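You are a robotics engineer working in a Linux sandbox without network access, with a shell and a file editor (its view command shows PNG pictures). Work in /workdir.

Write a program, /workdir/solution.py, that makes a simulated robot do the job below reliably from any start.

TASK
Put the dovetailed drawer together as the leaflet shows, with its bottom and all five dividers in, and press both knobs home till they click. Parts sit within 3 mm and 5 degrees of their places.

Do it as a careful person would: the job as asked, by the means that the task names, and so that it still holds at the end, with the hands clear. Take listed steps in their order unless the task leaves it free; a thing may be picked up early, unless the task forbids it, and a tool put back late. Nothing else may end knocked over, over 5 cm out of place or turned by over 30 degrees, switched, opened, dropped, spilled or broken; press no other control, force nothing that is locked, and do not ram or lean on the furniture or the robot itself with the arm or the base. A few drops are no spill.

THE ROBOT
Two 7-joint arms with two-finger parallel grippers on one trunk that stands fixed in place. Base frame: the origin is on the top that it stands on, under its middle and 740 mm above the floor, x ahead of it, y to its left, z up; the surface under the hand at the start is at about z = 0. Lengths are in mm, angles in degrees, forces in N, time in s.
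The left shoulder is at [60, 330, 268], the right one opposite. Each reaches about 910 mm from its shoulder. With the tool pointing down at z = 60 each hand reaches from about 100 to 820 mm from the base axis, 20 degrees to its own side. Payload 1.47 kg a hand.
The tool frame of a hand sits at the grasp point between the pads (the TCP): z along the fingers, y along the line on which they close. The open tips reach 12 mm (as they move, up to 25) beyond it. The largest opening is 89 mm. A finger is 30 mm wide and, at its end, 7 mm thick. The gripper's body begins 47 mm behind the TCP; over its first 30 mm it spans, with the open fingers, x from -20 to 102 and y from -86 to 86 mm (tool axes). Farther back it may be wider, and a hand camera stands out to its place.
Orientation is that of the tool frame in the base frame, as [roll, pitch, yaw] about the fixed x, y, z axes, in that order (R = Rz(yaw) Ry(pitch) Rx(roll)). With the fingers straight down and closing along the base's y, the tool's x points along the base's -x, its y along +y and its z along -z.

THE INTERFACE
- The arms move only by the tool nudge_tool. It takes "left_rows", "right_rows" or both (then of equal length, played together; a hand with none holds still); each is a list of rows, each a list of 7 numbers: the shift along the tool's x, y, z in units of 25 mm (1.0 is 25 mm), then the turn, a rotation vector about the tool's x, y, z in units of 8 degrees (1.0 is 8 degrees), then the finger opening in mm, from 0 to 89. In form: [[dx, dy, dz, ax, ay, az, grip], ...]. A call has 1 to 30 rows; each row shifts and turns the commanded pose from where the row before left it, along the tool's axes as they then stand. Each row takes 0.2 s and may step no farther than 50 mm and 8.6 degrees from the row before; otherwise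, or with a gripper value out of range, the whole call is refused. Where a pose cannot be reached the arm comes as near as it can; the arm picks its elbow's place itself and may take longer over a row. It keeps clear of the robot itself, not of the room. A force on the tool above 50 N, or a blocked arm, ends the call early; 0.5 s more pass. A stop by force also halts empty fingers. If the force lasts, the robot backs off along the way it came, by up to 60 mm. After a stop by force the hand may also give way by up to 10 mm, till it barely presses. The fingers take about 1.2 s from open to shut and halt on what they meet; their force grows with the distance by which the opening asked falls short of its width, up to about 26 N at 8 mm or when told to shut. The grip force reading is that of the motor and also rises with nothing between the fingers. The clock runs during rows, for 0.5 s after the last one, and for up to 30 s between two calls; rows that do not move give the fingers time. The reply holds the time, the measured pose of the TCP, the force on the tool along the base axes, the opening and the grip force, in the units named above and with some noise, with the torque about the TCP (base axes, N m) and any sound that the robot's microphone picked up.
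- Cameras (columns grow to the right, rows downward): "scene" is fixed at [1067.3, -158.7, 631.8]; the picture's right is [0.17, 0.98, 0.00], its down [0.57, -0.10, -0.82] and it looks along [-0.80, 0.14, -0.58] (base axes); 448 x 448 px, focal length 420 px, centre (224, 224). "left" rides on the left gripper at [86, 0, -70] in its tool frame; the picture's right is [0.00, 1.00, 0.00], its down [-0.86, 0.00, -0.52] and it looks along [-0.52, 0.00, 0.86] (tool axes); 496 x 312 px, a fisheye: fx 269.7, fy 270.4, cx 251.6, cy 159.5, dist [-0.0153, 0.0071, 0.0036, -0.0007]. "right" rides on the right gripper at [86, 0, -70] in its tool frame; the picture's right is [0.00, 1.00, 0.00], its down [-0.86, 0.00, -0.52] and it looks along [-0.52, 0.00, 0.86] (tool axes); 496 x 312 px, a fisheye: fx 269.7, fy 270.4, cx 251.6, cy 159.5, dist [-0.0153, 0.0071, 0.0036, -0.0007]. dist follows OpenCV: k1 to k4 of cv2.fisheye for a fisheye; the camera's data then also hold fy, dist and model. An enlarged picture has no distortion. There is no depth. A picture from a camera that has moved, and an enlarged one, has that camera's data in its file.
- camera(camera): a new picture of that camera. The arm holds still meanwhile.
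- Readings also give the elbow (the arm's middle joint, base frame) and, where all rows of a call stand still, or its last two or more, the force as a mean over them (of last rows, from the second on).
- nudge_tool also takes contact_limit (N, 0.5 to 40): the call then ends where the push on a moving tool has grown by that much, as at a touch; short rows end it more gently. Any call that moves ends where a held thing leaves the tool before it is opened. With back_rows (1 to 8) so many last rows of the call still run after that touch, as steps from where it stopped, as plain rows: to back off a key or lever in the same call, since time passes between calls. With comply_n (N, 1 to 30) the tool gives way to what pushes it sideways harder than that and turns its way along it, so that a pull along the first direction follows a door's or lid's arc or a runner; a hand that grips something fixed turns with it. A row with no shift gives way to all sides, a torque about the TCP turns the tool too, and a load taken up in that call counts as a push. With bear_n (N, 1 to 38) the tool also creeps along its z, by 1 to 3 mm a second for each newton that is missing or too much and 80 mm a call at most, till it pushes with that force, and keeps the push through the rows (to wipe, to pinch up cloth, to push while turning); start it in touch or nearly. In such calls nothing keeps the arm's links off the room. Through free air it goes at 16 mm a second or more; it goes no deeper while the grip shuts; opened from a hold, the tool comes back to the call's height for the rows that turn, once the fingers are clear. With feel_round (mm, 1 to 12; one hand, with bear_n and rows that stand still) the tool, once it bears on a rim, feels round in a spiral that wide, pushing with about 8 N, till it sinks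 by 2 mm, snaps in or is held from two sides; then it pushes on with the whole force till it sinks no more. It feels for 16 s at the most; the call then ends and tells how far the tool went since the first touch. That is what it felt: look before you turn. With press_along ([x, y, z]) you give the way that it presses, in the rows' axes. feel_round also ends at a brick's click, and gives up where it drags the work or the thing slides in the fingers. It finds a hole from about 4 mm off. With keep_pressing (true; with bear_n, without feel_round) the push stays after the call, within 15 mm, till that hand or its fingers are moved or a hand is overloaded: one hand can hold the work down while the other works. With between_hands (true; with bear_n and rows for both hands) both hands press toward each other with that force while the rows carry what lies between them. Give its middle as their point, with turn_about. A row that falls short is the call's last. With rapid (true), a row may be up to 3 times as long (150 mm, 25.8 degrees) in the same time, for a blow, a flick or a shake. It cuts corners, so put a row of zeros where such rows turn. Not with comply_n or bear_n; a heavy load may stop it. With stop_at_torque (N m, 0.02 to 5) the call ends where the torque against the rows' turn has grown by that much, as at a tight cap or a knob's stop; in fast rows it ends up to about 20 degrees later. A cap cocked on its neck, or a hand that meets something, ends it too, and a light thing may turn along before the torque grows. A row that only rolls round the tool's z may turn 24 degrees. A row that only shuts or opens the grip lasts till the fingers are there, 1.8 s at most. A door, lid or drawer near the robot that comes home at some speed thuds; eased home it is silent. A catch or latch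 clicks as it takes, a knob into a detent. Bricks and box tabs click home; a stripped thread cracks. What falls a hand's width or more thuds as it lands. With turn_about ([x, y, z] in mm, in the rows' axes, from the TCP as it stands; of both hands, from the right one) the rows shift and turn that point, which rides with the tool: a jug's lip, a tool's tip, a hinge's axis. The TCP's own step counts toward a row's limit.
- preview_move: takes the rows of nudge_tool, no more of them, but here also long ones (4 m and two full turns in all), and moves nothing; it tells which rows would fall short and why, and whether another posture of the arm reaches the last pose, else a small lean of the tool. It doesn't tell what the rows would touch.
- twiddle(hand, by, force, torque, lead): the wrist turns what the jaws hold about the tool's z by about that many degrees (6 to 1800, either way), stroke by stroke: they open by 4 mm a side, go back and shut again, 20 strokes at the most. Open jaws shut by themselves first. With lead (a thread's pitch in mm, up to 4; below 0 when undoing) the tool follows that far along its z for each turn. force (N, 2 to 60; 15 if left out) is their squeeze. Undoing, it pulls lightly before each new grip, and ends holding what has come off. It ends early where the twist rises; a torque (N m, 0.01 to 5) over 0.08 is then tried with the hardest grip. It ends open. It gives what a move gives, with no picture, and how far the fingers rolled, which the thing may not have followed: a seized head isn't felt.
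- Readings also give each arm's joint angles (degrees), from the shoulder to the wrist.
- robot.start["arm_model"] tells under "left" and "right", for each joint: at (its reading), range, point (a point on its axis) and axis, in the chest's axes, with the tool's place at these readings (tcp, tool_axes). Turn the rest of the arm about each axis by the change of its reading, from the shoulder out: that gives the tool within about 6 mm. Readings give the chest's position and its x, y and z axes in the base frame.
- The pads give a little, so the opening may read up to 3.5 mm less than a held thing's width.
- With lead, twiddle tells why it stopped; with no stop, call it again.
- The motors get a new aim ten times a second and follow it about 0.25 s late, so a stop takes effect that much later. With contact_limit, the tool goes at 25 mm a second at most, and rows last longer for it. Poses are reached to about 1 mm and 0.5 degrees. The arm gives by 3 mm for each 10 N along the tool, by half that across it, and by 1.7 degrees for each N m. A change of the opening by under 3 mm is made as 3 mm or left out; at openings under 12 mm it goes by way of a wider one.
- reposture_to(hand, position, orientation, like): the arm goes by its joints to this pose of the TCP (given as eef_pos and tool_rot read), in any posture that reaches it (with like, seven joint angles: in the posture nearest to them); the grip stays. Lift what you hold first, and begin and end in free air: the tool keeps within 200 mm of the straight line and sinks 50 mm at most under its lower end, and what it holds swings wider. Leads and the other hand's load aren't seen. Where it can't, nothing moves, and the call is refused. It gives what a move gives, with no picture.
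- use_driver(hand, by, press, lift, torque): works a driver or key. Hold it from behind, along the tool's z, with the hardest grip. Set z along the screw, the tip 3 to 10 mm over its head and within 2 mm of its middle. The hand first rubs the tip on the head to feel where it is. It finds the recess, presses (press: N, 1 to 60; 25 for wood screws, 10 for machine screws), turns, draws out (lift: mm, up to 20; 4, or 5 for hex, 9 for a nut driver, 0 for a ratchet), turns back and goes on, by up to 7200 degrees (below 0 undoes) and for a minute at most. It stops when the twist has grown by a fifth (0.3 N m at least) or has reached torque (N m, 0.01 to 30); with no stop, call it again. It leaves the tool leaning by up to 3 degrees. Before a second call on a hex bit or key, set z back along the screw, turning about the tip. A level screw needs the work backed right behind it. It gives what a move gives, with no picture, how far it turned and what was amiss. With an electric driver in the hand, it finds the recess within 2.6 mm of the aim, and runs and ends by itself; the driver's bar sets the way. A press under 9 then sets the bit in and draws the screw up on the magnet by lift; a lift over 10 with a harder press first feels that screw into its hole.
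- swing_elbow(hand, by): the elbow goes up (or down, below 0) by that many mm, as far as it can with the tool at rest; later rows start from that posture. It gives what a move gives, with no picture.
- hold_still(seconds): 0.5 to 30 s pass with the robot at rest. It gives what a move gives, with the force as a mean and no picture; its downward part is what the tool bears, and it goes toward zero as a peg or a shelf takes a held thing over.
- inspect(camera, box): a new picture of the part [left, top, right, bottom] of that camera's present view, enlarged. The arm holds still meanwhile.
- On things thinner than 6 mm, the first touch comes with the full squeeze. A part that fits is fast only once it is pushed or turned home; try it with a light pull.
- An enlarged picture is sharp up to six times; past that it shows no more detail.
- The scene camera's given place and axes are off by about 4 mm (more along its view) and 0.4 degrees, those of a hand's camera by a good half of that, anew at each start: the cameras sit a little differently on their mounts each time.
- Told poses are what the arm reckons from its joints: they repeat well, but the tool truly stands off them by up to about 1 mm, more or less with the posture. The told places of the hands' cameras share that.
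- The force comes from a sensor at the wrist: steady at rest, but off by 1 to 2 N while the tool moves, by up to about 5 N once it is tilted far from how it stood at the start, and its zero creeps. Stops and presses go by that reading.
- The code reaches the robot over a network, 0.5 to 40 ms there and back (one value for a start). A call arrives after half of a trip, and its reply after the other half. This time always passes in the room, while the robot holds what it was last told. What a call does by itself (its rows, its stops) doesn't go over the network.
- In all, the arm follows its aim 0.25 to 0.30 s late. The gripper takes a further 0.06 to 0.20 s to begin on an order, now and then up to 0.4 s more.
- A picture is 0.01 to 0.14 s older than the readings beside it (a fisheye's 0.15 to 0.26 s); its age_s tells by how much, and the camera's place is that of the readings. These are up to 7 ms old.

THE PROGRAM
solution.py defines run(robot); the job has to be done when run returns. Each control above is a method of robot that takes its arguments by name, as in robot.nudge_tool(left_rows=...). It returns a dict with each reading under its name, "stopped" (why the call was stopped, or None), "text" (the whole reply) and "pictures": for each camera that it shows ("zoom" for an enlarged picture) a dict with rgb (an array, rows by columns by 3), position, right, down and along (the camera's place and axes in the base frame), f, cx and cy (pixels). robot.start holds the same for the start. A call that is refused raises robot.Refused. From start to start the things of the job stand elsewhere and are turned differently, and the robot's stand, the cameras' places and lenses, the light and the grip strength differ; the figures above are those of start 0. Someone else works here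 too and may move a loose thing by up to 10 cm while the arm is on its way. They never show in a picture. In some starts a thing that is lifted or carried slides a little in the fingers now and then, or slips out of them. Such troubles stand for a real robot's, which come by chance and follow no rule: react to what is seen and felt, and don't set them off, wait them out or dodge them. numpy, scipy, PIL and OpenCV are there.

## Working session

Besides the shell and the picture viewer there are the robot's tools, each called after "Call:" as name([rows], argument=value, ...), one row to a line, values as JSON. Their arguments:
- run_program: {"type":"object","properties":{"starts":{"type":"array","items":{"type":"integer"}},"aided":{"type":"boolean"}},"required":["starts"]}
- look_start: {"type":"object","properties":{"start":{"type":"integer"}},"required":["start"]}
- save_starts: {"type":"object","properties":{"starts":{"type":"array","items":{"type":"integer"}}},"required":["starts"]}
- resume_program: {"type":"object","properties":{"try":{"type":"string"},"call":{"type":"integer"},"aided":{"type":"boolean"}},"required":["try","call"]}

Start 0 reads:
time: 0.0
left_eef_pos: [364.0, 143.9, 333.6]
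left_tool_rot: [180.0, -0.1, 179.9]
left_ft_force: [0.0, 0.0, 0.0]
left_ft_torque: [0.0, 0.0, 0.0]
left_opening: 88.8
left_finger_force: 0.1
left_joint angles: [59.3, -26.0, -21.8, 122.5, -9.5, 82.0, -139.2]
left_elbow: [34.0, 413.0, 553.0]
right_eef_pos: [379.1, -96.7, 359.4]
right_tool_rot: [-179.8, -0.1, 179.9]
right_ft_force: [0.0, 0.0, 0.0]
right_ft_torque: [0.0, 0.0, 0.0]
right_opening: 88.8
right_finger_force: 0.1
right_joint angles: [52.9, -16.2, -14.0, 111.5, -4.0, 84.4, -140.1]
right_elbow: [50.1, -364.0, 564.2]
chest position: [-0.0, 0.1, 268.0]
chest axes: [[1.0, -0.0004, 0.0], [0.0004, 1.0, 0.0], [0.0, 0.0, 1.0]]
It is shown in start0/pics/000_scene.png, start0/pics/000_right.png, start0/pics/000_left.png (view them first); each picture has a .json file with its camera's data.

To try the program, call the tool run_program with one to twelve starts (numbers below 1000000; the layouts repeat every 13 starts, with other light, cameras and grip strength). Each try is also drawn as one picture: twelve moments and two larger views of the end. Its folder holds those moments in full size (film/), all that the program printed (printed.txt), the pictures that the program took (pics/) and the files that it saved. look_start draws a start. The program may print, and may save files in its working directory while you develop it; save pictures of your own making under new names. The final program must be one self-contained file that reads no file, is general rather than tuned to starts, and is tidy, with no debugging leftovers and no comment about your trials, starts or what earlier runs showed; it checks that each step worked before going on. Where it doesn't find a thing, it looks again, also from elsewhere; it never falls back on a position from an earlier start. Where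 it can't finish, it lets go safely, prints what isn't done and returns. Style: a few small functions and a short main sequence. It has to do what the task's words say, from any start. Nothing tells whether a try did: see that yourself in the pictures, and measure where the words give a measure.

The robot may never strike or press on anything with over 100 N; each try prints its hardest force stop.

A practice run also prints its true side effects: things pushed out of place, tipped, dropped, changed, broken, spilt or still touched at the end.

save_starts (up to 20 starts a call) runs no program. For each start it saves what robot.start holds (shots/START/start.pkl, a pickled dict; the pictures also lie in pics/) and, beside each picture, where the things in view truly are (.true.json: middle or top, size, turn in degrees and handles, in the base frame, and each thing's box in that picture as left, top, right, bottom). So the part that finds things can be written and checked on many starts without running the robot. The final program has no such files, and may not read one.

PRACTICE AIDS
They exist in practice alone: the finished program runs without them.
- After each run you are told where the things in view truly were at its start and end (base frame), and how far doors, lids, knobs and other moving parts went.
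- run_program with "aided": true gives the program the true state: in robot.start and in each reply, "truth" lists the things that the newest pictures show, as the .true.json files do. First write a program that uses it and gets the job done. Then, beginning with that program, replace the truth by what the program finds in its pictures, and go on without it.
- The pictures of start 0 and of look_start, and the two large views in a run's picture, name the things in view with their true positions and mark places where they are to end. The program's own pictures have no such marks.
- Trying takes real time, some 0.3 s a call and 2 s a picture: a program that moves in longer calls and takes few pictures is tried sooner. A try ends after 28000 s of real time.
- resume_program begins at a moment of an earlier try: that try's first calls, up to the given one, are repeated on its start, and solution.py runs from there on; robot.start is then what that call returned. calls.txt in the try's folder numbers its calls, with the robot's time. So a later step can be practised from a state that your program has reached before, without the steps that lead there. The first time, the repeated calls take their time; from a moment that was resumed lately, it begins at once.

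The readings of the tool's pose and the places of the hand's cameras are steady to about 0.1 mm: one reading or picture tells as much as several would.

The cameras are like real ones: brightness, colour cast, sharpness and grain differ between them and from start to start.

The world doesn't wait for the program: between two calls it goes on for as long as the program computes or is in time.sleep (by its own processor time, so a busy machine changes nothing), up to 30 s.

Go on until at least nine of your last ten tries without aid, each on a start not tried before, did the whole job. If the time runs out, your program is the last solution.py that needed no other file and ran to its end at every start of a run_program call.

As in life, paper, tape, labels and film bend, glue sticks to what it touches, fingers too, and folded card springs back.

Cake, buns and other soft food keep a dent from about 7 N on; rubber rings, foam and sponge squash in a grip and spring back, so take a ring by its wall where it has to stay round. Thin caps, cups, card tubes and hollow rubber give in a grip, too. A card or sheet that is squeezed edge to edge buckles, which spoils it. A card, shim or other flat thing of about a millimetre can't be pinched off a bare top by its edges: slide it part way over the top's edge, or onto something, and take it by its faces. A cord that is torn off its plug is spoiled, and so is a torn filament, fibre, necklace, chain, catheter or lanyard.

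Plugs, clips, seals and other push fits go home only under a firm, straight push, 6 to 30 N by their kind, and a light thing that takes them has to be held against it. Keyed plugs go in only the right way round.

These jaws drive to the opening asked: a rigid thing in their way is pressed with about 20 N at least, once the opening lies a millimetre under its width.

```bash
cd /workdir; ls -laR . | head -50; cat start0/pics/*.json; nproc; free -g; python3 -c "import cv2, scipy, numpy; print(cv2.__version__, scipy.__version__, numpy.__version__)"
```

```text
.:
total 16
drwxr-xr-x  4 agent agent 4096 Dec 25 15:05 .
drwxr-xr-x 22 root  root  4096 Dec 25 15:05 ..
drwxr-xr-x  2 agent agent 4096 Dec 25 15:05 pics
drwxr-xr-x  3 agent agent 4096 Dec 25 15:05 start0

./pics:
total 8
drwxr-xr-x 2 agent agent 4096 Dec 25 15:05 .
drwxr-xr-x 4 agent agent 4096 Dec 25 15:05 ..

./start0:
total 12
drwxr-xr-x 3 agent agent 4096 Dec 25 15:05 .
drwxr-xr-x 4 agent agent 4096 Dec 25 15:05 ..
drwxr-xr-x 2 agent agent 4096 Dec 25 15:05 pics

./start0/pics:
total 840
drwxr-xr-x 2 agent agent   4096 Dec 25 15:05 .
drwxr-xr-x 3 agent agent   4096 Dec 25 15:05 ..
-rw-r--r-- 1 agent agent    269 Jan  1  1970 000_left.json
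-rw-r--r-- 1 agent agent 243781 Jan  1  1970 000_left.png
-rw-r--r-- 1 agent agent    269 Jan  1  1970 000_right.json
-rw-r--r-- 1 agent agent 240321 Jan  1  1970 000_right.png
-rw-r--r-- 1 agent agent    195 Jan  1  1970 000_scene.json
-rw-r--r-- 1 agent agent 350846 Jan  1  1970 000_scene.png
{"position": [279.1, 143.7, 404.2], "right": [0.0005, 1.0, 0.0022], "down": [0.8564, -0.0016, 0.5163], "along": [0.5163, 0.0017, -0.8564], "f": 269.7, "cx": 251.6, "cy": 159.5, "fy": 270.4, "dist": [-0.0153, 0.0071, 0.0036, -0.0007], "model": "fisheye", "age_s": 0.206}{"position": [293.2, -96.3, 429.4], "right": [0.0002, 1.0, -0.0011], "down": [0.8565, 0.0004, 0.5161], "along": [0.5161, -0.001, -0.8565], "f": 269.7, "cx": 251.6, "cy": 159.5, "fy": 270.4, "dist": [-0.0153, 0.0071, 0.0036, -0.0007], "model": "fisheye", "age_s": 0.244}{"position": [1067.3, -158.7, 631.8], "right": [0.1744, 0.9847, 0.0], "down": [0.5678, -0.1006, -0.817], "along": [-0.8045, 0.1424, -0.5767], "f": 419.9, "cx": 224.0, "cy": 224.0, "age_s": 0.091}2
               total        used        free      shared  buff/cache   available
Mem:               3           0           3           0           0           3
Swap:              0           0           0
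4.12.0 1.16.1 2.3.5
```

View /workdir/start0/pics/000_scene.png

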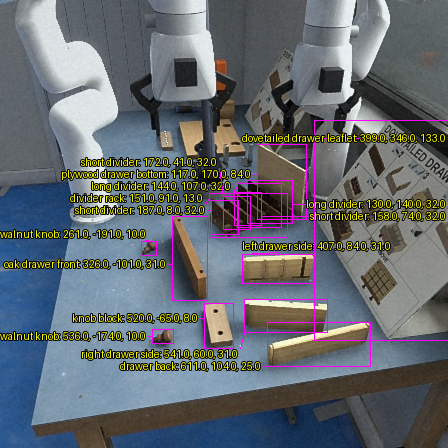

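View /workdir/start0/pics/000_right.png

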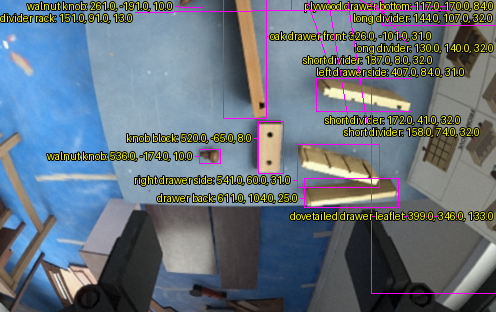

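View /workdir/start0/pics/000_left.png

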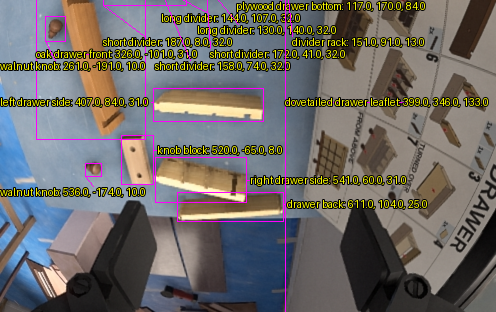

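Call:
save_starts(starts=[0,1,2,3,4,5,6,7,8,9,10,11,12])

```text
shots/0: start.pkl, pics/000_scene.true.json, pics/000_right.true.json, pics/000_left.true.json
shots/1: start.pkl, pics/000_scene.true.json, pics/000_right.true.json, pics/000_left.true.json
shots/2: start.pkl, pics/000_scene.true.json, pics/000_right.true.json, pics/000_left.true.json
shots/3: start.pkl, pics/000_scene.true.json, pics/000_right.true.json, pics/000_left.true.json
shots/4: start.pkl, pics/000_scene.true.json, pics/000_right.true.json, pics/000_left.true.json
shots/5: start.pkl, pics/000_scene.true.json, pics/000_right.true.json, pics/000_left.true.json
shots/6: start.pkl, pics/000_scene.true.json, pics/000_right.true.json, pics/000_left.true.json
shots/7: start.pkl, pics/000_scene.true.json, pics/000_right.true.json, pics/000_left.true.json
shots/8: start.pkl, pics/000_scene.true.json, pics/000_right.true.json, pics/000_left.true.json
shots/9: start.pkl, pics/000_scene.true.json, pics/000_right.true.json, pics/000_left.true.json
shots/10: start.pkl, pics/000_scene.true.json, pics/000_right.true.json, pics/000_left.true.json
shots/11: start.pkl, pics/000_scene.true.json, pics/000_right.true.json, pics/000_left.true.json
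shots/12: start.pkl, pics/000_scene.true.json, pics/000_right.true.json, pics/000_left.true.json
```

```bash
cd /workdir; ls -R shots | head -30; cat shots/0/pics/*scene*.true.json
```

```text
shots:
0
1
10
11
12
2
3
4
5
6
7
8
9

shots/0:
pics
start.pkl

shots/0/pics:
000_left.json
000_left.png
000_left.true.json
000_right.json
000_right.png
000_right.true.json
000_scene.json
000_scene.png
000_scene.true.json

{"time_s": 0.0, "things": [{"name": "oak drawer front", "centre": [326.0, -101.0, 31.0], "size": [232.0, 62.0, 18.0], "yaw": 8.0, "tilt": 90, "foot_top_z": [0.0, 62.0], "box": [172, 216, 207, 300]}, {"name": "left drawer side", "centre": [407.0, 84.0, 31.0], "size": [14.0, 152.0, 62.0], "yaw": -6.0, "tilt": 0, "foot_top_z": [0.0, 62.0], "box": [242, 254, 314, 283]}, {"name": "right drawer side", "centre": [541.0, 60.0, 31.0], "size": [14.0, 152.0, 62.0], "yaw": -15.0, "tilt": 0, "foot_top_z": [0.0, 62.0], "box": [244, 299, 327, 332]}, {"name": "drawer back", "centre": [611.0, 104.0, 25.0], "size": [193.0, 12.0, 50.0], "yaw": 95.0, "tilt": 0, "foot_top_z": [0.0, 50.0], "box": [267, 322, 370, 366]}, {"name": "plywood drawer bottom", "centre": [117.0, 170.0, 84.0], "size": [193.0, 143.0, 5.0], "yaw": 23.0, "tilt": 93, "foot_top_z": [12.0, 155.0], "box": [257, 144, 306, 219]}, {"name": "long divider", "centre": [144.0, 107.0, 32.0], "size": [188.0, 5.0, 40.0], "yaw": 23.0, "tilt": 0, "foot_top_z": [12.0, 52.0], "box": [237, 183, 281, 227]}, {"name": "long divider", "centre": [130.0, 140.0, 32.0], "size": [188.0, 5.0, 40.0], "yaw": 23.0, "tilt": 0, "foot_top_z": [12.0, 52.0], "box": [247, 180, 292, 223]}, {"name": "short divider", "centre": [187.0, 8.0, 32.0], "size": [117.0, 5.0, 40.0], "yaw": 23.0, "tilt": 0, "foot_top_z": [12.0, 52.0], "box": [211, 200, 238, 234]},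 {"name": "short divider", "centre": [172.0, 41.0, 32.0], "size": [117.0, 5.0, 40.0], "yaw": 23.0, "tilt": 0, "foot_top_z": [12.0, 52.0], "box": [223, 196, 250, 229]}, {"name": "short divider", "centre": [158.0, 74.0, 32.0], "size": [117.0, 5.0, 40.0], "yaw": 23.0, "tilt": 0, "foot_top_z": [12.0, 52.0], "box": [234, 192, 261, 225]}, {"name": "walnut knob", "centre": [536.0, -174.0, 10.0], "size": [25.0, 25.0, 37.0], "yaw": -55.0, "tilt": 75, "foot_top_z": [-9.0, 29.0], "box": [152, 329, 173, 343]}, {"name": "walnut knob", "centre": [261.0, -191.0, 10.0], "size": [25.0, 25.0, 37.0], "yaw": -16.0, "tilt": 75, "foot_top_z": [-9.0, 29.0], "box": [141, 241, 156, 255]}, {"name": "dovetailed drawer leaflet", "centre": [399.0, 346.0, 133.0], "size": [420.0, 193.0, 265.0], "yaw": -1.0, "tilt": 0, "foot_top_z": [0.0, 265.0], "box": [314, 120, 448, 340]}, {"name": "knob block", "centre": [520.0, -65.0, 8.0], "size": [96.0, 40.0, 16.0], "yaw": 0.0, "tilt": 0, "foot_top_z": [0.0, 16.0], "box": [204, 303, 233, 348]}, {"name": "divider rack", "centre": [151.0, 91.0, 13.0], "size": [92.0, 216.0, 26.0], "yaw": 23.0, "tilt": 0, "foot_top_z": [0.0, 26.0], "box": [209, 193, 287, 237]}]}
```

```bash
cd /workdir; cat > show.py <<'EOF'
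import json,sys,pickle
for s in range(13):
    print('start',s)
    t=json.load(open(f'shots/{s}/pics/000_scene.true.json'))
    for th in t['things']:
        print('  ',th['name'],th['centre'],th['size'],th['yaw'],th['tilt'],{k:v for k,v in th.items() if k not in('name','centre','size','yaw','tilt','box','foot_top_z')})
d=pickle.load(open('shots/0/start.pkl','rb'))
for k,v in d.items():
    if k!='pictures': print(k,v)
EOF
python3 show.py
python3 - <<'EOF'
from PIL import Image
W=Image.new('RGB',(448*4,448*4))
for s in range(13):
    W.paste(Image.open(f'/workdir/shots/{s}/pics/000_scene.png'),(448*(s%4),448*(s//4)))
W.save('/workdir/pics/all_scene.png')
EOF
```

```text
start 0
   oak drawer front [326.0, -101.0, 31.0] [232.0, 62.0, 18.0] 8.0 90 {}
   left drawer side [407.0, 84.0, 31.0] [14.0, 152.0, 62.0] -6.0 0 {}
   right drawer side [541.0, 60.0, 31.0] [14.0, 152.0, 62.0] -15.0 0 {}
   drawer back [611.0, 104.0, 25.0] [193.0, 12.0, 50.0] 95.0 0 {}
   plywood drawer bottom [117.0, 170.0, 84.0] [193.0, 143.0, 5.0] 23.0 93 {}
   long divider [144.0, 107.0, 32.0] [188.0, 5.0, 40.0] 23.0 0 {}
   long divider [130.0, 140.0, 32.0] [188.0, 5.0, 40.0] 23.0 0 {}
   short divider [187.0, 8.0, 32.0] [117.0, 5.0, 40.0] 23.0 0 {}
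   short divider [172.0, 41.0, 32.0] [117.0, 5.0, 40.0] 23.0 0 {}
   short divider [158.0, 74.0, 32.0] [117.0, 5.0, 40.0] 23.0 0 {}
   walnut knob [536.0, -174.0, 10.0] [25.0, 25.0, 37.0] -55.0 75 {}
   walnut knob [261.0, -191.0, 10.0] [25.0, 25.0, 37.0] -16.0 75 {}
   dovetailed drawer leaflet [399.0, 346.0, 133.0] [420.0, 193.0, 265.0] -1.0 0 {}
   knob block [520.0, -65.0, 8.0] [96.0, 40.0, 16.0] 0.0 0 {}
   divider rack [151.0, 91.0, 13.0] [92.0, 216.0, 26.0] 23.0 0 {}
start 1
   oak drawer front [238.0, -87.0, 31.0] [232.0, 62.0, 18.0] -92.0 90 {}
   left drawer side [412.0, -253.0, 31.0] [14.0, 152.0, 62.0] -73.0 0 {}
   right drawer side [355.0, -348.0, 31.0] [14.0, 152.0, 62.0] -97.0 0 {}
   drawer back [290.0, -400.0, 25.0] [193.0, 12.0, 50.0] 5.0 0 {}
   plywood drawer bottom [396.0, 201.0, 84.0] [193.0, 143.0, 5.0] -61.0 93 {}
   long divider [336.0, 168.0, 32.0] [188.0, 5.0, 40.0] -61.0 0 {}
   long divider [368.0, 186.0, 32.0] [188.0, 5.0, 40.0] -61.0 0 {}
   short divider [242.0, 116.0, 32.0] [117.0, 5.0, 40.0] -61.0 0 {}
   short divider [273.0, 134.0, 32.0] [117.0, 5.0, 40.0] -61.0 0 {}
   short divider [305.0, 151.0, 32.0] [117.0, 5.0, 40.0] -61.0 0 {}
   walnut knob [109.0, -159.0, 10.0] [25.0, 25.0, 37.0] -50.0 75 {}
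   walnut knob [302.0, -193.0, 10.0] [25.0, 25.0, 37.0] -59.0 75 {}
   dovetailed drawer leaflet [625.0, -190.0, 133.0] [420.0, 193.0, 265.0] -95.0 0 {}
   knob block [235.0, -320.0, 8.0] [96.0, 40.0, 16.0] -90.0 0 {}
   divider rack [320.0, 160.0, 13.0] [92.0, 216.0, 26.0] -61.0 0 {}
   cup hinge [365.0, 347.0, 38.0] [60.0, 35.0, 76.0] -78.0 0 {}
start 2
   oak drawer front [200.0, -56.0, 31.0] [232.0, 62.0, 18.0] -70.0 90 {}
   left drawer side [297.0, -239.0, 31.0] [14.0, 152.0, 62.0] -102.0 0 {}
   right drawer side [342.0, -307.0, 31.0] [14.0, 152.0, 62.0] -89.0 0 {}
   drawer back [287.0, -359.0, 25.0] [193.0, 12.0, 50.0] 5.0 0 {}
   plywood drawer bottom [394.0, 169.0, 84.0] [193.0, 143.0, 5.0] -123.0 93 {}
   long divider [336.0, 206.0, 32.0] [188.0, 5.0, 40.0] -123.0 0 {}
   long divider [366.0, 187.0, 32.0] [188.0, 5.0, 40.0] -123.0 0 {}
   short divider [245.0, 265.0, 32.0] [117.0, 5.0, 40.0] -123.0 0 {}
   short divider [275.0, 245.0, 32.0] [117.0, 5.0, 40.0] -123.0 0 {}
   short divider [306.0, 226.0, 32.0] [117.0, 5.0, 40.0] -123.0 0 {}
   walnut knob [104.0, -68.0, 10.0] [25.0, 25.0, 37.0] -131.0 75 {}
   walnut knob [313.0, -175.0, 10.0] [25.0, 25.0, 37.0] -42.0 75 {}
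   dovetailed drawer leaflet [571.0, -179.0, 133.0] [420.0, 193.0, 265.0] -90.0 0 {}
   divider rack [321.0, 216.0, 13.0] [92.0, 216.0, 26.0] -123.0 0 {}
   knob block [185.0, -270.0, 8.0] [96.0, 40.0, 16.0] -90.0 0 {}
   cup hinge [315.0, 397.0, 38.0] [60.0, 35.0, 76.0] -78.0 0 {}
start 3
   oak drawer front [205.0, -61.0, 31.0] [232.0, 62.0, 18.0] -73.0 90 {}
   left drawer side [332.0, -222.0, 31.0] [14.0, 152.0, 62.0] -93.0 0 {}
   right drawer side [331.0, -275.0, 31.0] [14.0, 152.0, 62.0] -85.0 0 {}
   drawer back [247.0, -353.0, 25.0] [193.0, 12.0, 50.0] -1.0 0 {}
   plywood drawer bottom [339.0, 183.0, 84.0] [193.0, 143.0, 5.0] -122.0 93 {}
   long divider [281.0, 220.0, 32.0] [188.0, 5.0, 40.0] -122.0 0 {}
   long divider [311.0, 201.0, 32.0] [188.0, 5.0, 40.0] -122.0 0 {}
   short divider [190.0, 278.0, 32.0] [117.0, 5.0, 40.0] -122.0 0 {}
   short divider [220.0, 259.0, 32.0] [117.0, 5.0, 40.0] -122.0 0 {}
   short divider [250.0, 239.0, 32.0] [117.0, 5.0, 40.0] -122.0 0 {}
   walnut knob [464.0, -389.0, 10.0] [25.0, 25.0, 37.0] 160.0 75 {}
   walnut knob [89.0, -166.0, 10.0] [25.0, 25.0, 37.0] -68.0 75 {}
   dovetailed drawer leaflet [548.0, -75.0, 133.0] [420.0, 193.0, 265.0] -98.0 0 {}
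   divider rack [266.0, 230.0, 13.0] [92.0, 216.0, 26.0] -122.0 0 {}
   cup hinge [395.0, 397.0, 38.0] [60.0, 35.0, 76.0] -99.0 0 {}
   cup hinge [315.0, 397.0, 38.0] [60.0, 35.0, 76.0] -78.0 0 {}
start 4
   oak drawer front [147.0, -54.0, 31.0] [232.0, 62.0, 18.0] -102.0 90 {}
   left drawer side [320.0, -261.0, 31.0] [14.0, 152.0, 62.0] -92.0 0 {}
   right drawer side [278.0, -196.0, 31.0] [14.0, 152.0, 62.0] -89.0 0 {}
   drawer back [348.0, -336.0, 25.0] [193.0, 12.0, 50.0] -6.0 0 {}
   plywood drawer bottom [472.0, 229.0, 84.0] [193.0, 143.0, 5.0] -71.0 93 {}
   long divider [407.0, 206.0, 32.0] [188.0, 5.0, 40.0] -71.0 0 {}
   long divider [441.0, 218.0, 32.0] [188.0, 5.0, 40.0] -71.0 0 {}
   short divider [305.0, 172.0, 32.0] [117.0, 5.0, 40.0] -71.0 0 {}
   short divider [339.0, 183.0, 32.0] [117.0, 5.0, 40.0] -71.0 0 {}
   short divider [373.0, 195.0, 32.0] [117.0, 5.0, 40.0] -71.0 0 {}
   walnut knob [420.0, -91.0, 10.0] [25.0, 25.0, 37.0] 104.0 75 {}
   walnut knob [220.0, -136.0, 10.0] [25.0, 25.0, 37.0] -44.0 75 {}
   divider rack [390.0, 201.0, 13.0] [92.0, 216.0, 26.0] -71.0 0 {}
   dovetailed drawer leaflet [568.0, -114.0, 133.0] [420.0, 193.0, 265.0] -92.0 0 {}
   knob block [185.0, -270.0, 8.0] [96.0, 40.0, 16.0] -90.0 0 {}
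   cup hinge [395.0, 397.0, 38.0] [60.0, 35.0, 76.0] -99.0 0 {}
start 5
   oak drawer front [204.0, -128.0, 31.0] [232.0, 62.0, 18.0] -80.0 90 {}
   left drawer side [350.0, -330.0, 31.0] [14.0, 152.0, 62.0] -79.0 0 {}
   right drawer side [376.0, -221.0, 31.0] [14.0, 152.0, 62.0] -111.0 0 {}
   drawer back [406.0, -378.0, 25.0] [193.0, 12.0, 50.0] 2.0 0 {}
   plywood drawer bottom [385.0, 187.0, 84.0] [193.0, 143.0, 5.0] -60.0 93 {}
   long divider [325.0, 152.0, 32.0] [188.0, 5.0, 40.0] -60.0 0 {}
   long divider [356.0, 170.0, 32.0] [188.0, 5.0, 40.0] -60.0 0 {}
   short divider [232.0, 97.0, 32.0] [117.0, 5.0, 40.0] -60.0 0 {}
   short divider [263.0, 115.0, 32.0] [117.0, 5.0, 40.0] -60.0 0 {}
   short divider [294.0, 134.0, 32.0] [117.0, 5.0, 40.0] -60.0 0 {}
   walnut knob [462.0, -427.0, 10.0] [25.0, 25.0, 37.0] -131.0 75 {}
   walnut knob [157.0, -290.0, 10.0] [25.0, 25.0, 37.0] 137.0 75 {}
   divider rack [310.0, 143.0, 13.0] [92.0, 216.0, 26.0] -60.0 0 {}
   knob block [235.0, -320.0, 8.0] [96.0, 40.0, 16.0] -90.0 0 {}
   dovetailed drawer leaflet [585.0, -60.0, 133.0] [420.0, 193.0, 265.0] -91.0 0 {}
   cup hinge [365.0, 347.0, 38.0] [60.0, 35.0, 76.0] -78.0 0 {}
start 6
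   oak drawer front [230.0, -92.0, 31.0] [232.0, 62.0, 18.0] -96.0 90 {}
   left drawer side [339.0, -268.0, 31.0] [14.0, 152.0, 62.0] -119.0 0 {}
   right drawer side [327.0, -346.0, 31.0] [14.0, 152.0, 62.0] -81.0 0 {}
   drawer back [364.0, -425.0, 25.0] [193.0, 12.0, 50.0] -6.0 0 {}
   plywood drawer bottom [428.0, 205.0, 84.0] [193.0, 143.0, 5.0] -67.0 93 {}
   long divider [365.0, 179.0, 32.0] [188.0, 5.0, 40.0] -67.0 0 {}
   long divider [398.0, 193.0, 32.0] [188.0, 5.0, 40.0] -67.0 0 {}
   short divider [265.0, 138.0, 32.0] [117.0, 5.0, 40.0] -67.0 0 {}
   short divider [298.0, 151.0, 32.0] [117.0, 5.0, 40.0] -67.0 0 {}
   short divider [331.0, 165.0, 32.0] [117.0, 5.0, 40.0] -67.0 0 {}
   walnut knob [430.0, -52.0, 10.0] [25.0, 25.0, 37.0] 93.0 75 {}
   walnut knob [100.0, -423.0, 10.0] [25.0, 25.0, 37.0] -39.0 75 {}
   dovetailed drawer leaflet [596.0, -125.0, 133.0] [420.0, 193.0, 265.0] -91.0 0 {}
   divider rack [348.0, 172.0, 13.0] [92.0, 216.0, 26.0] -67.0 0 {}
   cup hinge [395.0, 347.0, 38.0] [60.0, 35.0, 76.0] -99.0 0 {}
   cup hinge [315.0, 347.0, 38.0] [60.0, 35.0, 76.0] -78.0 0 {}
start 7
   oak drawer front [150.0, -67.0, 31.0] [232.0, 62.0, 18.0] -82.0 90 {}
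   left drawer side [297.0, -222.0, 31.0] [14.0, 152.0, 62.0] -88.0 0 {}
   right drawer side [317.0, -267.0, 31.0] [14.0, 152.0, 62.0] -94.0 0 {}
   drawer back [322.0, -318.0, 25.0] [193.0, 12.0, 50.0] -7.0 0 {}
   plywood drawer bottom [340.0, 220.0, 84.0] [193.0, 143.0, 5.0] -95.0 93 {}
   long divider [271.0, 225.0, 32.0] [188.0, 5.0, 40.0] -95.0 0 {}
   long divider [307.0, 222.0, 32.0] [188.0, 5.0, 40.0] -95.0 0 {}
   short divider [164.0, 235.0, 32.0] [117.0, 5.0, 40.0] -95.0 0 {}
   short divider [200.0, 232.0, 32.0] [117.0, 5.0, 40.0] -95.0 0 {}
   short divider [235.0, 228.0, 32.0] [117.0, 5.0, 40.0] -95.0 0 {}
   walnut knob [37.0, -220.0, 10.0] [25.0, 25.0, 37.0] -127.0 75 {}
   walnut knob [270.0, -172.0, 10.0] [25.0, 25.0, 37.0] -58.0 75 {}
   dovetailed drawer leaflet [557.0, -163.0, 133.0] [420.0, 193.0, 265.0] -91.0 0 {}
   divider rack [253.0, 227.0, 13.0] [92.0, 216.0, 26.0] -95.0 0 {}
   cup hinge [395.0, 397.0, 38.0] [60.0, 35.0, 76.0] -99.0 0 {}
   cup hinge [315.0, 397.0, 38.0] [60.0, 35.0, 76.0] -78.0 0 {}
start 8
   oak drawer front [292.0, 240.0, 31.0] [232.0, 62.0, 18.0] 38.0 90 {}
   left drawer side [239.0, 344.0, 31.0] [14.0, 152.0, 62.0] 71.0 0 {}
   right drawer side [340.0, 490.0, 31.0] [14.0, 152.0, 62.0] 35.0 0 {}
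   drawer back [399.0, 526.0, 25.0] [193.0, 12.0, 50.0] 143.0 0 {}
   plywood drawer bottom [12.0, 185.0, 84.0] [193.0, 143.0, 5.0] 52.0 93 {}
   long divider [66.0, 142.0, 32.0] [188.0, 5.0, 40.0] 52.0 0 {}
   long divider [38.0, 164.0, 32.0] [188.0, 5.0, 40.0] 52.0 0 {}
   short divider [151.0, 75.0, 32.0] [117.0, 5.0, 40.0] 52.0 0 {}
   short divider [123.0, 97.0, 32.0] [117.0, 5.0, 40.0] 52.0 0 {}
   short divider [94.0, 120.0, 32.0] [117.0, 5.0, 40.0] 52.0 0 {}
   walnut knob [175.0, 271.0, 10.0] [25.0, 25.0, 37.0] -129.0 75 {}
   walnut knob [127.0, 424.0, 10.0] [25.0, 25.0, 37.0] 33.0 75 {}
   knob block [414.0, 392.0, 8.0] [96.0, 40.0, 16.0] 45.0 0 {}
start 9
   oak drawer front [179.0, -53.0, 31.0] [232.0, 62.0, 18.0] -67.0 90 {}
   left drawer side [314.0, -213.0, 31.0] [14.0, 152.0, 62.0] -78.0 0 {}
   right drawer side [368.0, -271.0, 31.0] [14.0, 152.0, 62.0] -85.0 0 {}
   drawer back [330.0, -378.0, 25.0] [193.0, 12.0, 50.0] 6.0 0 {}
   plywood drawer bottom [426.0, 214.0, 84.0] [193.0, 143.0, 5.0] -80.0 93 {}
   long divider [358.0, 202.0, 32.0] [188.0, 5.0, 40.0] -80.0 0 {}
   long divider [393.0, 208.0, 32.0] [188.0, 5.0, 40.0] -80.0 0 {}
   short divider [252.0, 183.0, 32.0] [117.0, 5.0, 40.0] -80.0 0 {}
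   short divider [287.0, 189.0, 32.0] [117.0, 5.0, 40.0] -80.0 0 {}
   short divider [322.0, 196.0, 32.0] [117.0, 5.0, 40.0] -80.0 0 {}
   walnut knob [275.0, 30.0, 10.0] [25.0, 25.0, 37.0] -97.0 75 {}
   walnut knob [365.0, 60.0, 10.0] [25.0, 25.0, 37.0] -161.0 75 {}
   dovetailed drawer leaflet [581.0, -94.0, 133.0] [420.0, 193.0, 265.0] -88.0 0 {}
   divider rack [340.0, 199.0, 13.0] [92.0, 216.0, 26.0] -80.0 0 {}
   cup hinge [395.0, 397.0, 38.0] [60.0, 35.0, 76.0] -99.0 0 {}
   knob block [185.0, -270.0, 8.0] [96.0, 40.0, 16.0] -90.0 0 {}
start 10
   oak drawer front [236.0, -123.0, 31.0] [232.0, 62.0, 18.0] -68.0 90 {}
   left drawer side [398.0, -252.0, 31.0] [14.0, 152.0, 62.0] -73.0 0 {}
   right drawer side [396.0, -348.0, 31.0] [14.0, 152.0, 62.0] -89.0 0 {}
   drawer back [407.0, -412.0, 25.0] [193.0, 12.0, 50.0] -10.0 0 {}
   plywood drawer bottom [352.0, 201.0, 84.0] [193.0, 143.0, 5.0] -64.0 93 {}
   long divider [291.0, 171.0, 32.0] [188.0, 5.0, 40.0] -64.0 0 {}
   long divider [323.0, 187.0, 32.0] [188.0, 5.0, 40.0] -64.0 0 {}
   short divider [194.0, 123.0, 32.0] [117.0, 5.0, 40.0] -64.0 0 {}
   short divider [226.0, 139.0, 32.0] [117.0, 5.0, 40.0] -64.0 0 {}
   short divider [258.0, 155.0, 32.0] [117.0, 5.0, 40.0] -64.0 0 {}
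   walnut knob [371.0, -163.0, 10.0] [25.0, 25.0, 37.0] 0.0 75 {}
   walnut knob [452.0, -189.0, 10.0] [25.0, 25.0, 37.0] -121.0 75 {}
   knob block [235.0, -320.0, 8.0] [96.0, 40.0, 16.0] -90.0 0 {}
   dovetailed drawer leaflet [626.0, -186.0, 133.0] [420.0, 193.0, 265.0] -90.0 0 {}
   divider rack [274.0, 163.0, 13.0] [92.0, 216.0, 26.0] -64.0 0 {}
   cup hinge [365.0, 347.0, 38.0] [60.0, 35.0, 76.0] -78.0 0 {}
start 11
   oak drawer front [208.0, -66.0, 31.0] [232.0, 62.0, 18.0] -103.0 90 {}
   left drawer side [366.0, -177.0, 31.0] [14.0, 152.0, 62.0] -84.0 0 {}
   right drawer side [349.0, -274.0, 31.0] [14.0, 152.0, 62.0] -89.0 0 {}
   drawer back [278.0, -359.0, 25.0] [193.0, 12.0, 50.0] 2.0 0 {}
   plywood drawer bottom [379.0, 160.0, 84.0] [193.0, 143.0, 5.0] -99.0 93 {}
   long divider [311.0, 171.0, 32.0] [188.0, 5.0, 40.0] -99.0 0 {}
   long divider [347.0, 165.0, 32.0] [188.0, 5.0, 40.0] -99.0 0 {}
   short divider [204.0, 187.0, 32.0] [117.0, 5.0, 40.0] -99.0 0 {}
   short divider [240.0, 182.0, 32.0] [117.0, 5.0, 40.0] -99.0 0 {}
   short divider [275.0, 176.0, 32.0] [117.0, 5.0, 40.0] -99.0 0 {}
   walnut knob [93.0, -186.0, 10.0] [25.0, 25.0, 37.0] -166.0 75 {}
   walnut knob [120.0, -95.0, 10.0] [25.0, 25.0, 37.0] -164.0 75 {}
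   divider rack [293.0, 174.0, 13.0] [92.0, 216.0, 26.0] -99.0 0 {}
   dovetailed drawer leaflet [555.0, -149.0, 133.0] [420.0, 193.0, 265.0] -90.0 0 {}
   knob block [185.0, -270.0, 8.0] [96.0, 40.0, 16.0] -90.0 0 {}
   cup hinge [395.0, 397.0, 38.0] [60.0, 35.0, 76.0] -99.0 0 {}
start 12
   oak drawer front [142.0, -50.0, 31.0] [232.0, 62.0, 18.0] -92.0 90 {}
   left drawer side [247.0, -152.0, 31.0] [14.0, 152.0, 62.0] -123.0 0 {}
   right drawer side [318.0, -271.0, 31.0] [14.0, 152.0, 62.0] -85.0 0 {}
   drawer back [331.0, -320.0, 25.0] [193.0, 12.0, 50.0] 0.0 0 {}
   plywood drawer bottom [364.0, 192.0, 84.0] [193.0, 143.0, 5.0] -117.0 93 {}
   long divider [303.0, 224.0, 32.0] [188.0, 5.0, 40.0] -117.0 0 {}
   long divider [335.0, 207.0, 32.0] [188.0, 5.0, 40.0] -117.0 0 {}
   short divider [207.0, 273.0, 32.0] [117.0, 5.0, 40.0] -117.0 0 {}
   short divider [239.0, 257.0, 32.0] [117.0, 5.0, 40.0] -117.0 0 {}
   short divider [271.0, 240.0, 32.0] [117.0, 5.0, 40.0] -117.0 0 {}
   walnut knob [202.0, 89.0, 10.0] [25.0, 25.0, 37.0] 85.0 75 {}
   walnut knob [413.0, -385.0, 10.0] [25.0, 25.0, 37.0] 82.0 75 {}
   divider rack [287.0, 232.0, 13.0] [92.0, 216.0, 26.0] -117.0 0 {}
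   dovetailed drawer leaflet [573.0, -94.0, 133.0] [420.0, 193.0, 265.0] -93.0 0 {}
   cup hinge [395.0, 397.0, 38.0] [60.0, 35.0, 76.0] -99.0 0 {}
   cup hinge [315.0, 397.0, 38.0] [60.0, 35.0, 76.0] -78.0 0 {}
stopped None
text time: 0.0
left_eef_pos: [364.0, 143.9, 333.6]
left_tool_rot: [180.0, -0.1, 179.9]
left_ft_force: [0.0, 0.0, 0.0]
left_ft_torque: [0.0, 0.0, 0.0]
left_opening: 88.8
left_finger_force: 0.1
left_joint angles: [59.3, -26.0, -21.8, 122.5, -9.5, 82.0, -139.2]
left_elbow: [34.0, 413.0, 553.0]
right_eef_pos: [379.1, -96.7, 359.4]
right_tool_rot: [-179.8, -0.1, 179.9]
right_ft_force: [0.0, 0.0, 0.0]
right_ft_torque: [0.0, 0.0, 0.0]
right_opening: 88.8
right_finger_force: 0.1
right_joint angles: [52.9, -16.2, -14.0, 111.5, -4.0, 84.4, -140.1]
right_elbow: [50.1, -364.0, 564.2]
chest position: [-0.0, 0.1, 268.0]
chest axes: [[1.0, -0.0004, 0.0], [0.0004, 1.0, 0.0], [0.0, 0.0, 1.0]]
time 0.0
left_eef_pos [364.0, 143.9, 333.6]
left_tool_rot [180.0, -0.1, 179.9]
left_ft_force [0.0, 0.0, 0.0]
left_ft_torque [0.0, 0.0, 0.0]
left_opening 88.8
left_finger_force 0.1
left_joint angles [59.3, -26.0, -21.8, 122.5, -9.5, 82.0, -139.2]
left_elbow [34.0, 413.0, 553.0]
right_eef_pos [379.1, -96.7, 359.4]
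right_tool_rot [-179.8, -0.1, 179.9]
right_ft_force [0.0, 0.0, 0.0]
right_ft_torque [0.0, 0.0, 0.0]
right_opening 88.8
right_finger_force 0.1
right_joint angles [52.9, -16.2, -14.0, 111.5, -4.0, 84.4, -140.1]
right_elbow [50.1, -364.0, 564.2]
chest position [-0.0, 0.1, 268.0]
chest axes [[1.0, -0.0004, 0.0], [0.0004, 1.0, 0.0], [0.0, 0.0, 1.0]]
arm_model {'left': {'at': [59.31, -25.98, -21.84, 122.51, -9.47, 82.0, -139.21], 'range': [[-175.0, 175.0], [-116.0, 118.0], [-175.0, 175.0], [-3.0, 181.0], [-175.0, 175.0], [-95.0, 178.0], [-175.0, 175.0]], 'point': [[60.0, 330.0, 0.0], [60.0, 330.0, 0.0], [-5.5, 440.4, 263.4], [33.7, 412.7, 284.8], [306.7, 193.6, 312.4], [306.7, 193.6, 312.4], [364.1, 143.9, 215.3]], 'axis': [[0.0, 0.0, -1.0], [0.86, 0.5104, 0.0], [0.2235, -0.3767, -0.899], [0.6275, 0.7614, -0.163], [-0.7491, 0.6474, 0.1402], [0.6539, 0.7566, -0.0001], [0.0009, -0.0007, 1.0]], 'slides': [False, False, False, False, False, False, False], 'tcp': [364.0, 144.0, 65.5], 'tool_axes': [[-1.0, 0.0008, 0.0009], [0.0008, 1.0, 0.0007], [-0.0009, 0.0007, -1.0]]}, 'right': {'at': [52.91, -16.23, -13.97, 111.51, -3.97, 84.43, -140.1], 'range': [[-175.0, 175.0], [-116.0, 118.0], [-175.0, 175.0], [-3.0, 181.0], [-175.0, 175.0], [-95.0, 178.0], [-175.0, 175.0]], 'point': [[60.0, -330.0, 0.0], [60.0, -330.0, 0.0], [10.6, -395.3, 281.4], [50.2, -363.9, 295.6], [321.1, -144.6, 338.4], [321.1, -144.6, 338.4], [379.3, -96.2, 241.1]], 'axis': [[0.0, 0.0, 1.0], [-0.7977, 0.6031, 0.0], [-0.1685, -0.2229, 0.9602], [-0.6342, 0.7702, 0.0675], [0.7638, 0.6377, -0.0998], [-0.641, 0.7675, -0.0013], [-0.0013, -0.0028, -1.0]], 'slides': [False, False, False, False, False, False, False], 'tcp': [379.1, -96.6, 91.3], 'tool_axes': [[-1.0, 0.0006, 0.0013], [0.0006, 1.0, -0.0028], [-0.0013, -0.0028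, -1.0]]}}
```

View /workdir/pics/all_scene.png

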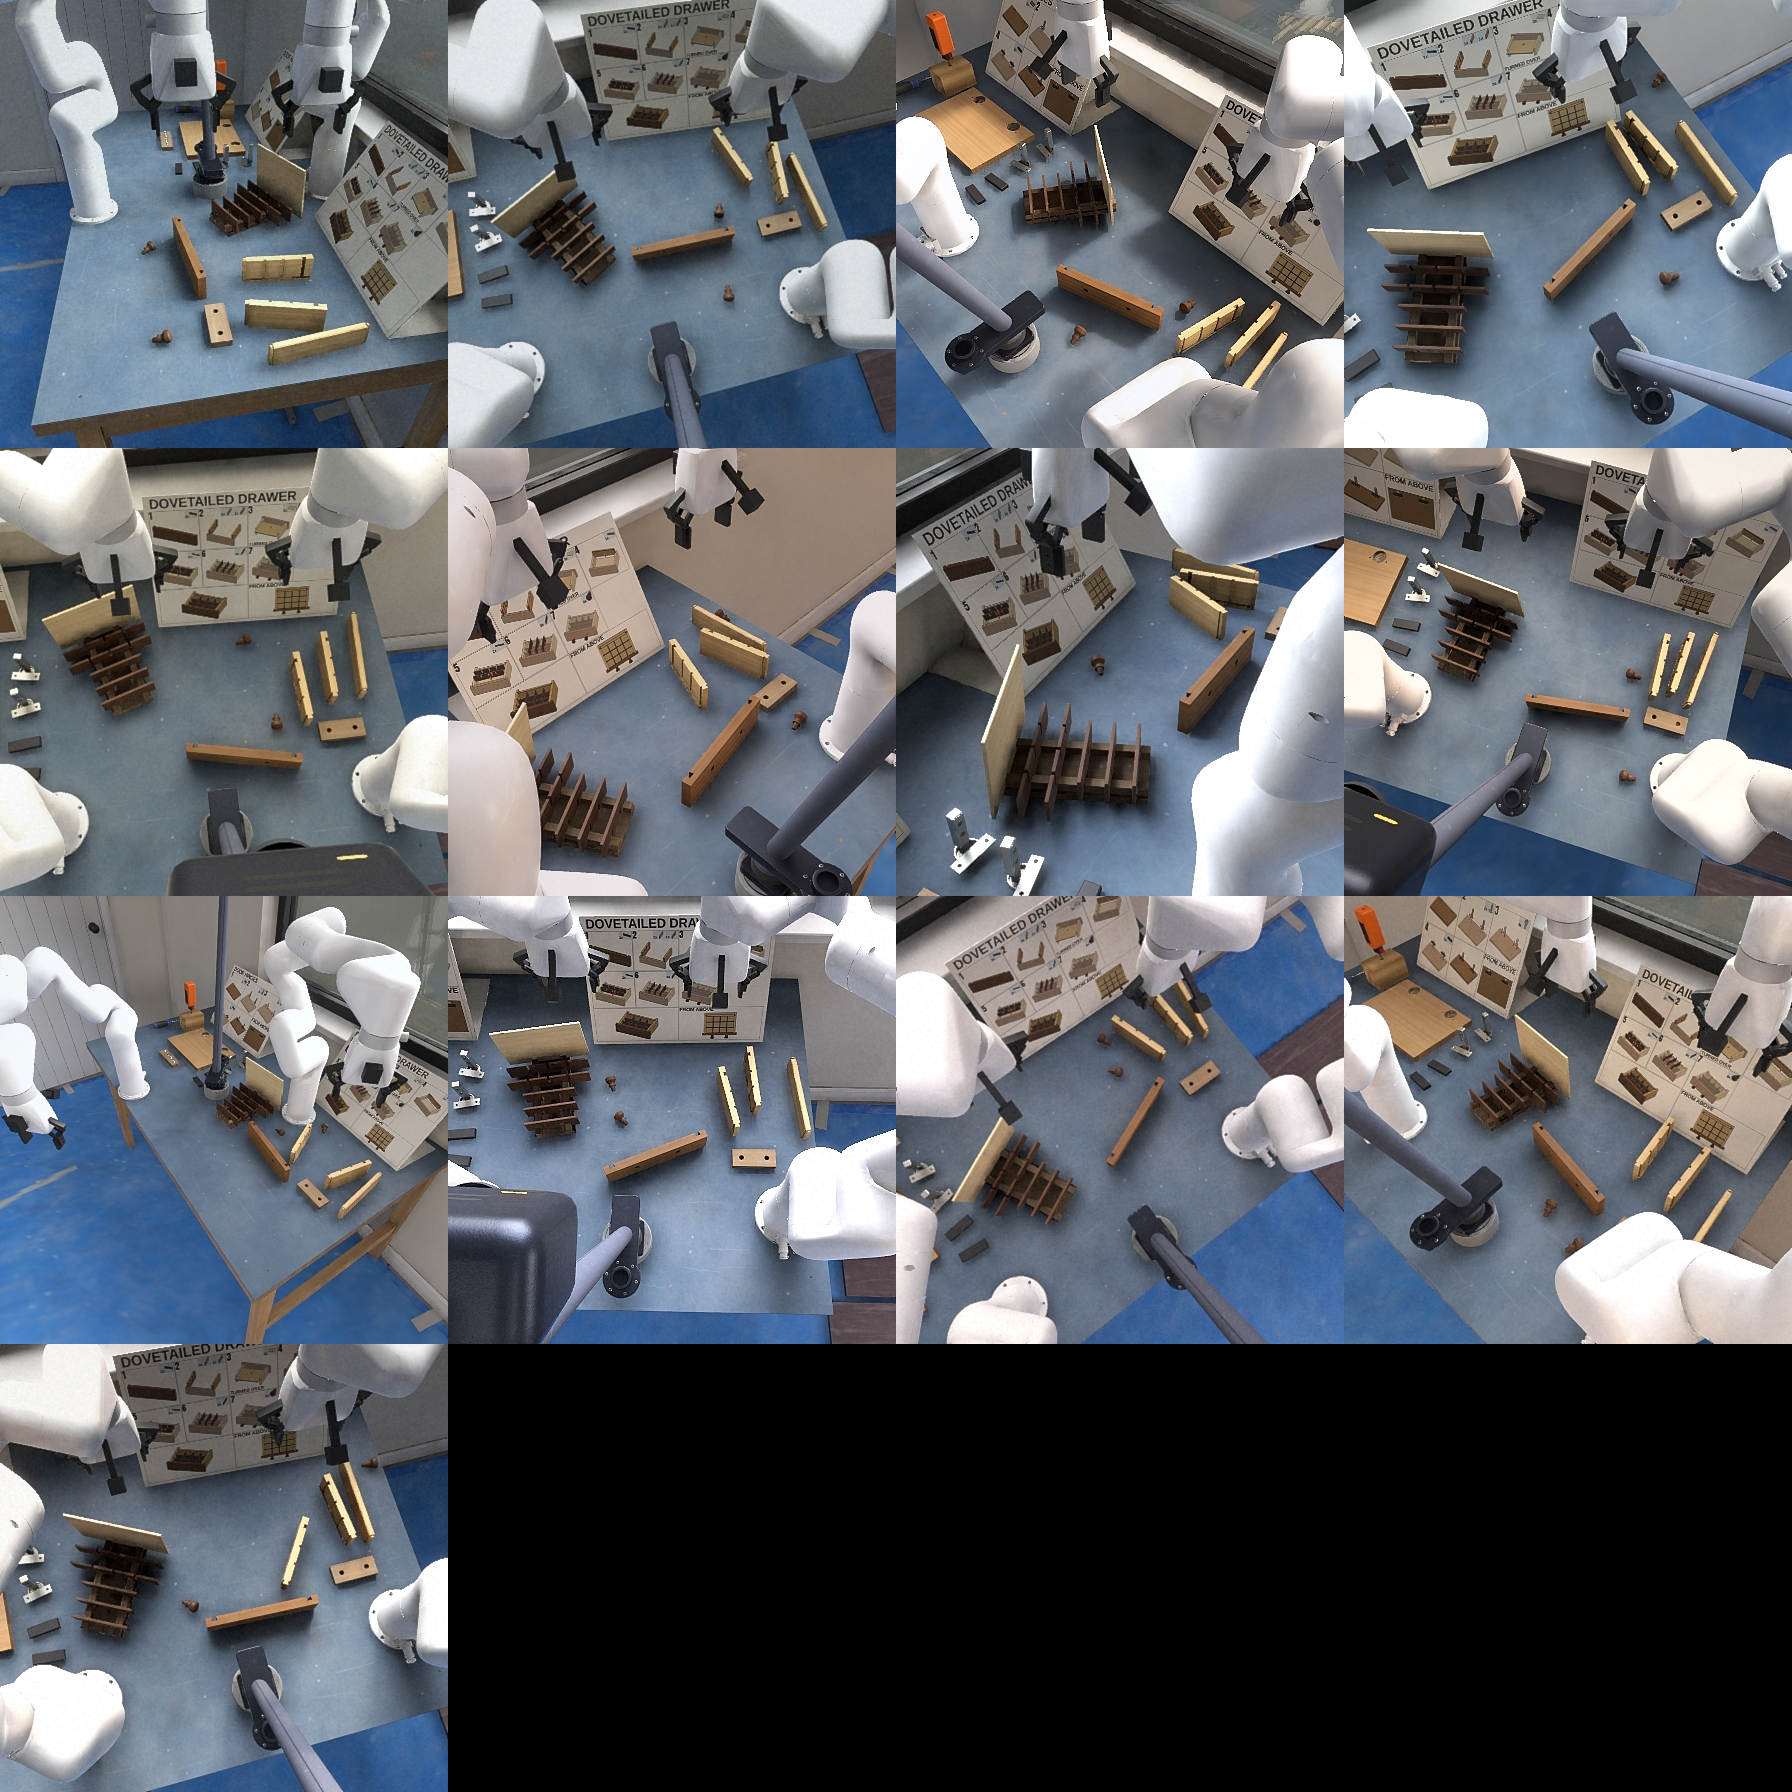

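```bash
cd /workdir; cat > solution.py <<'EOF'
import numpy as np
from PIL import Image
from scipy.spatial.transform import Rotation as Rot

def run(robot):
    r = robot.start
    print(r['text'])
    for k,p in r['pictures'].items(): print(k, {a:b for a,b in p.items() if a!='rgb'})
    print([m for m in dir(robot) if not m.startswith('_')])
    r = robot.nudge_tool(left_rows=[[0,1.5,-0.5,0,0,0,89]]*6, right_rows=[[0,-1.5,-0.5,0,0,0,89]]*6)
    print(r['text']); print(r.keys()); print(r['pictures'].keys())
    for i,b in enumerate([[130,10,330,160],[135,30,210,90],[180,30,255,90],[225,30,300,90],[255,30,330,90],[135,65,210,125],[180,65,255,125],[225,65,300,125],[150,100,225,160],[235,100,310,160]]):
        z = robot.inspect(camera='scene', box=b)
        print(z['text'])
        Image.fromarray(z['pictures']['zoom']['rgb']).save(f'z{i}.png')
EOF
```

```text
(no output)
```

Call:
run_program(starts=[9], aided=true)

```text
start 9: the program ran to its end; ended at 3 s after 11 calls; force stops 0; side effects: none; picture: runs/002_start9/film.png
truly, at the start (base frame, mm): oak drawer front middle [179.0, -53.0, 31.0], turned -67.0 degrees; left drawer side middle [314.0, -213.0, 31.0], turned -78.0 degrees; right drawer side middle [368.0, -271.0, 31.0], turned -85.0 degrees; drawer back middle [330.0, -378.0, 25.0], turned 6.0 degrees; plywood drawer bottom middle [426.0, 214.0, 84.0], turned -80.0 degrees; long divider middle [358.0, 202.0, 32.0], turned -80.0 degrees; long divider middle [393.0, 208.0, 32.0], turned -80.0 degrees; short divider middle [252.0, 183.0, 32.0], turned -80.0 degrees; short divider middle [287.0, 189.0, 32.0], turned -80.0 degrees; short divider middle [322.0, 196.0, 32.0], turned -80.0 degrees; walnut knob middle [275.0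, 30.0, 10.0], turned -97.0 degrees; walnut knob middle [365.0, 60.0, 10.0], turned -161.0 degrees; dovetailed drawer leaflet middle [581.0, -94.0, 133.0], turned -88.0 degrees; divider rack middle [340.0, 199.0, 13.0], turned -80.0 degrees; cup hinge middle [395.0, 397.0, 38.0], turned -99.0 degrees; knob block middle [185.0, -270.0, 8.0], turned -90.0 degrees
truly, at the end (base frame, mm): oak drawer front middle [179.0, -53.0, 31.0], turned -67.0 degrees; left drawer side middle [314.0, -213.0, 31.0], turned -78.0 degrees; right drawer side middle [368.0, -271.0, 31.0], turned -85.0 degrees; drawer back middle [330.0, -378.0, 25.0], turned 6.0 degrees; plywood drawer bottom middle [426.0, 214.0, 84.0], turned -80.0 degrees; long divider middle [358.0, 202.0, 32.0], turned -80.0 degrees; long divider middle [393.0, 208.0, 32.0], turned -80.0 degrees; short divider middle [252.0, 183.0, 32.0], turned -80.0 degrees; short divider middle [287.0, 189.0, 32.0], turned -80.0 degrees; short divider middle [322.0, 196.0, 32.0], turned -80.0 degrees; walnut knob middle [275.0, 30.0, 10.0], turned -97.0 degrees; walnut knob middle [365.0, 60.0, 10.0], turned -161.0 degrees; cup hinge middle [395.0, 397.0, 38.0], turned -99.0 degrees; cup hinge middle [315.0, 397.0, 38.0], turned -78.0 degrees; divider rack middle [340.0, 199.0, 13.0], turned -80.0 degrees; door hinges leaflet middle [578.0, 615.0, 133.0], turned -90.0 degrees
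466.1, 'cx': 224.0, 'cy': 224.0, 'age_s': 0.118}
right {'position': array([ 347.5, -164.1,  355. ]), 'right': array([-1.6e-03,  1.0e+00, -7.0e-04]), 'down': array([0.8561, 0.0017, 0.5168]), 'along': array([ 5.168e-01,  2.000e-04, -8.561e-01]), 'f': 269.7, 'cx': 251.6, 'cy': 159.5, 'fy': 270.4, 'dist': array([-0.0153,  0.0071,  0.0036, -0.0007]), 'model': 'fisheye', 'age_s': 0.209}
left {'position': array([361.8, 117.5, 345.8]), 'right': array([-1.7e-03,  1.0e+00, -1.0e-04]), 'down': array([0.8559, 0.0016, 0.5171]), 'along': array([ 5.171e-01,  8.000e-04, -8.559e-01]), 'f': 269.7, 'cx': 251.6, 'cy': 159.5, 'fy': 270.4, 'dist': array([-0.0153,  0.0071,  0.0036, -0.0007]), 'model': 'fisheye', 'age_s': 0.193}
['Refused', 'start']
time: 1.8
left_eef_pos: [447.7, 341.2, 350.2]
left_tool_rot: [-179.9, 0.1, 180.0]
left_ft_force: [-0.2, 0.4, 0.0]
left_ft_torque: [-0.04, -0.02, -0.01]
left_opening: 88.7
left_finger_force: 0.0
left_joint angles: [24.0, -19.0, -21.2, 114.6, -6.7, 83.1, -175.4]
left_elbow: [23.0, 366.9, 561.0]
right_eef_pos: [432.5, -389.3, 360.0]
right_tool_rot: [179.8, 0.1, -179.9]
right_ft_force: [0.2, 0.1, 0.1]
right_ft_torque: [-0.01, 0.03, 0.0]
right_opening: 88.7
right_finger_force: 0.1
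right_joint angles: [67.3, -40.8, -51.4, 112.6, -30.7, 94.8, -159.1]
right_elbow: [33.1, -499.1, 511.2]
left joints allow a turn about the tool's z of: [0.0, -360.0]
right joints allow a turn about the tool's z of: [360.0, -50.0]
chest position: [0.0, 0.0, 267.9]
chest axes: [[1.0, 0.0, 0.0], [0.0, 1.0, 0.0], [0.0, 0.0, 1.0]]
dict_keys(['stopped', 'text', 'time', 'left_eef_pos', 'left_tool_rot', 'left_ft_force', 'left_ft_torque', 'left_opening', 'left_finger_force', 'left_joint angles', 'left_elbow', 'right_eef_pos', 'right_tool_rot', 'right_ft_force', 'right_ft_torque', 'right_opening', 'right_finger_force', 'right_joint angles', 'right_elbow', "left joints allow a turn about the tool's z of", "right joints allow a turn about the tool's z of", 'chest position', 'chest axes', 'truth', 'pictures'])
dict_keys([])
2.24 times; it has an f, cx and cy of its own
5.97 times; it has an f, cx and cy of its own
5.97 times; it has an f, cx and cy of its own
5.97 times; it has an f, cx and cy of its own
5.97 times; it has an f, cx and cy of its own
5.97 times; it has an f, cx and cy of its own
5.97 times; it has an f, cx and cy of its own
5.97 times; it has an f, cx and cy of its own
5.97 times; it has an f, cx and cy of its own
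5.97 times; it has an f, cx and cy of its own
```

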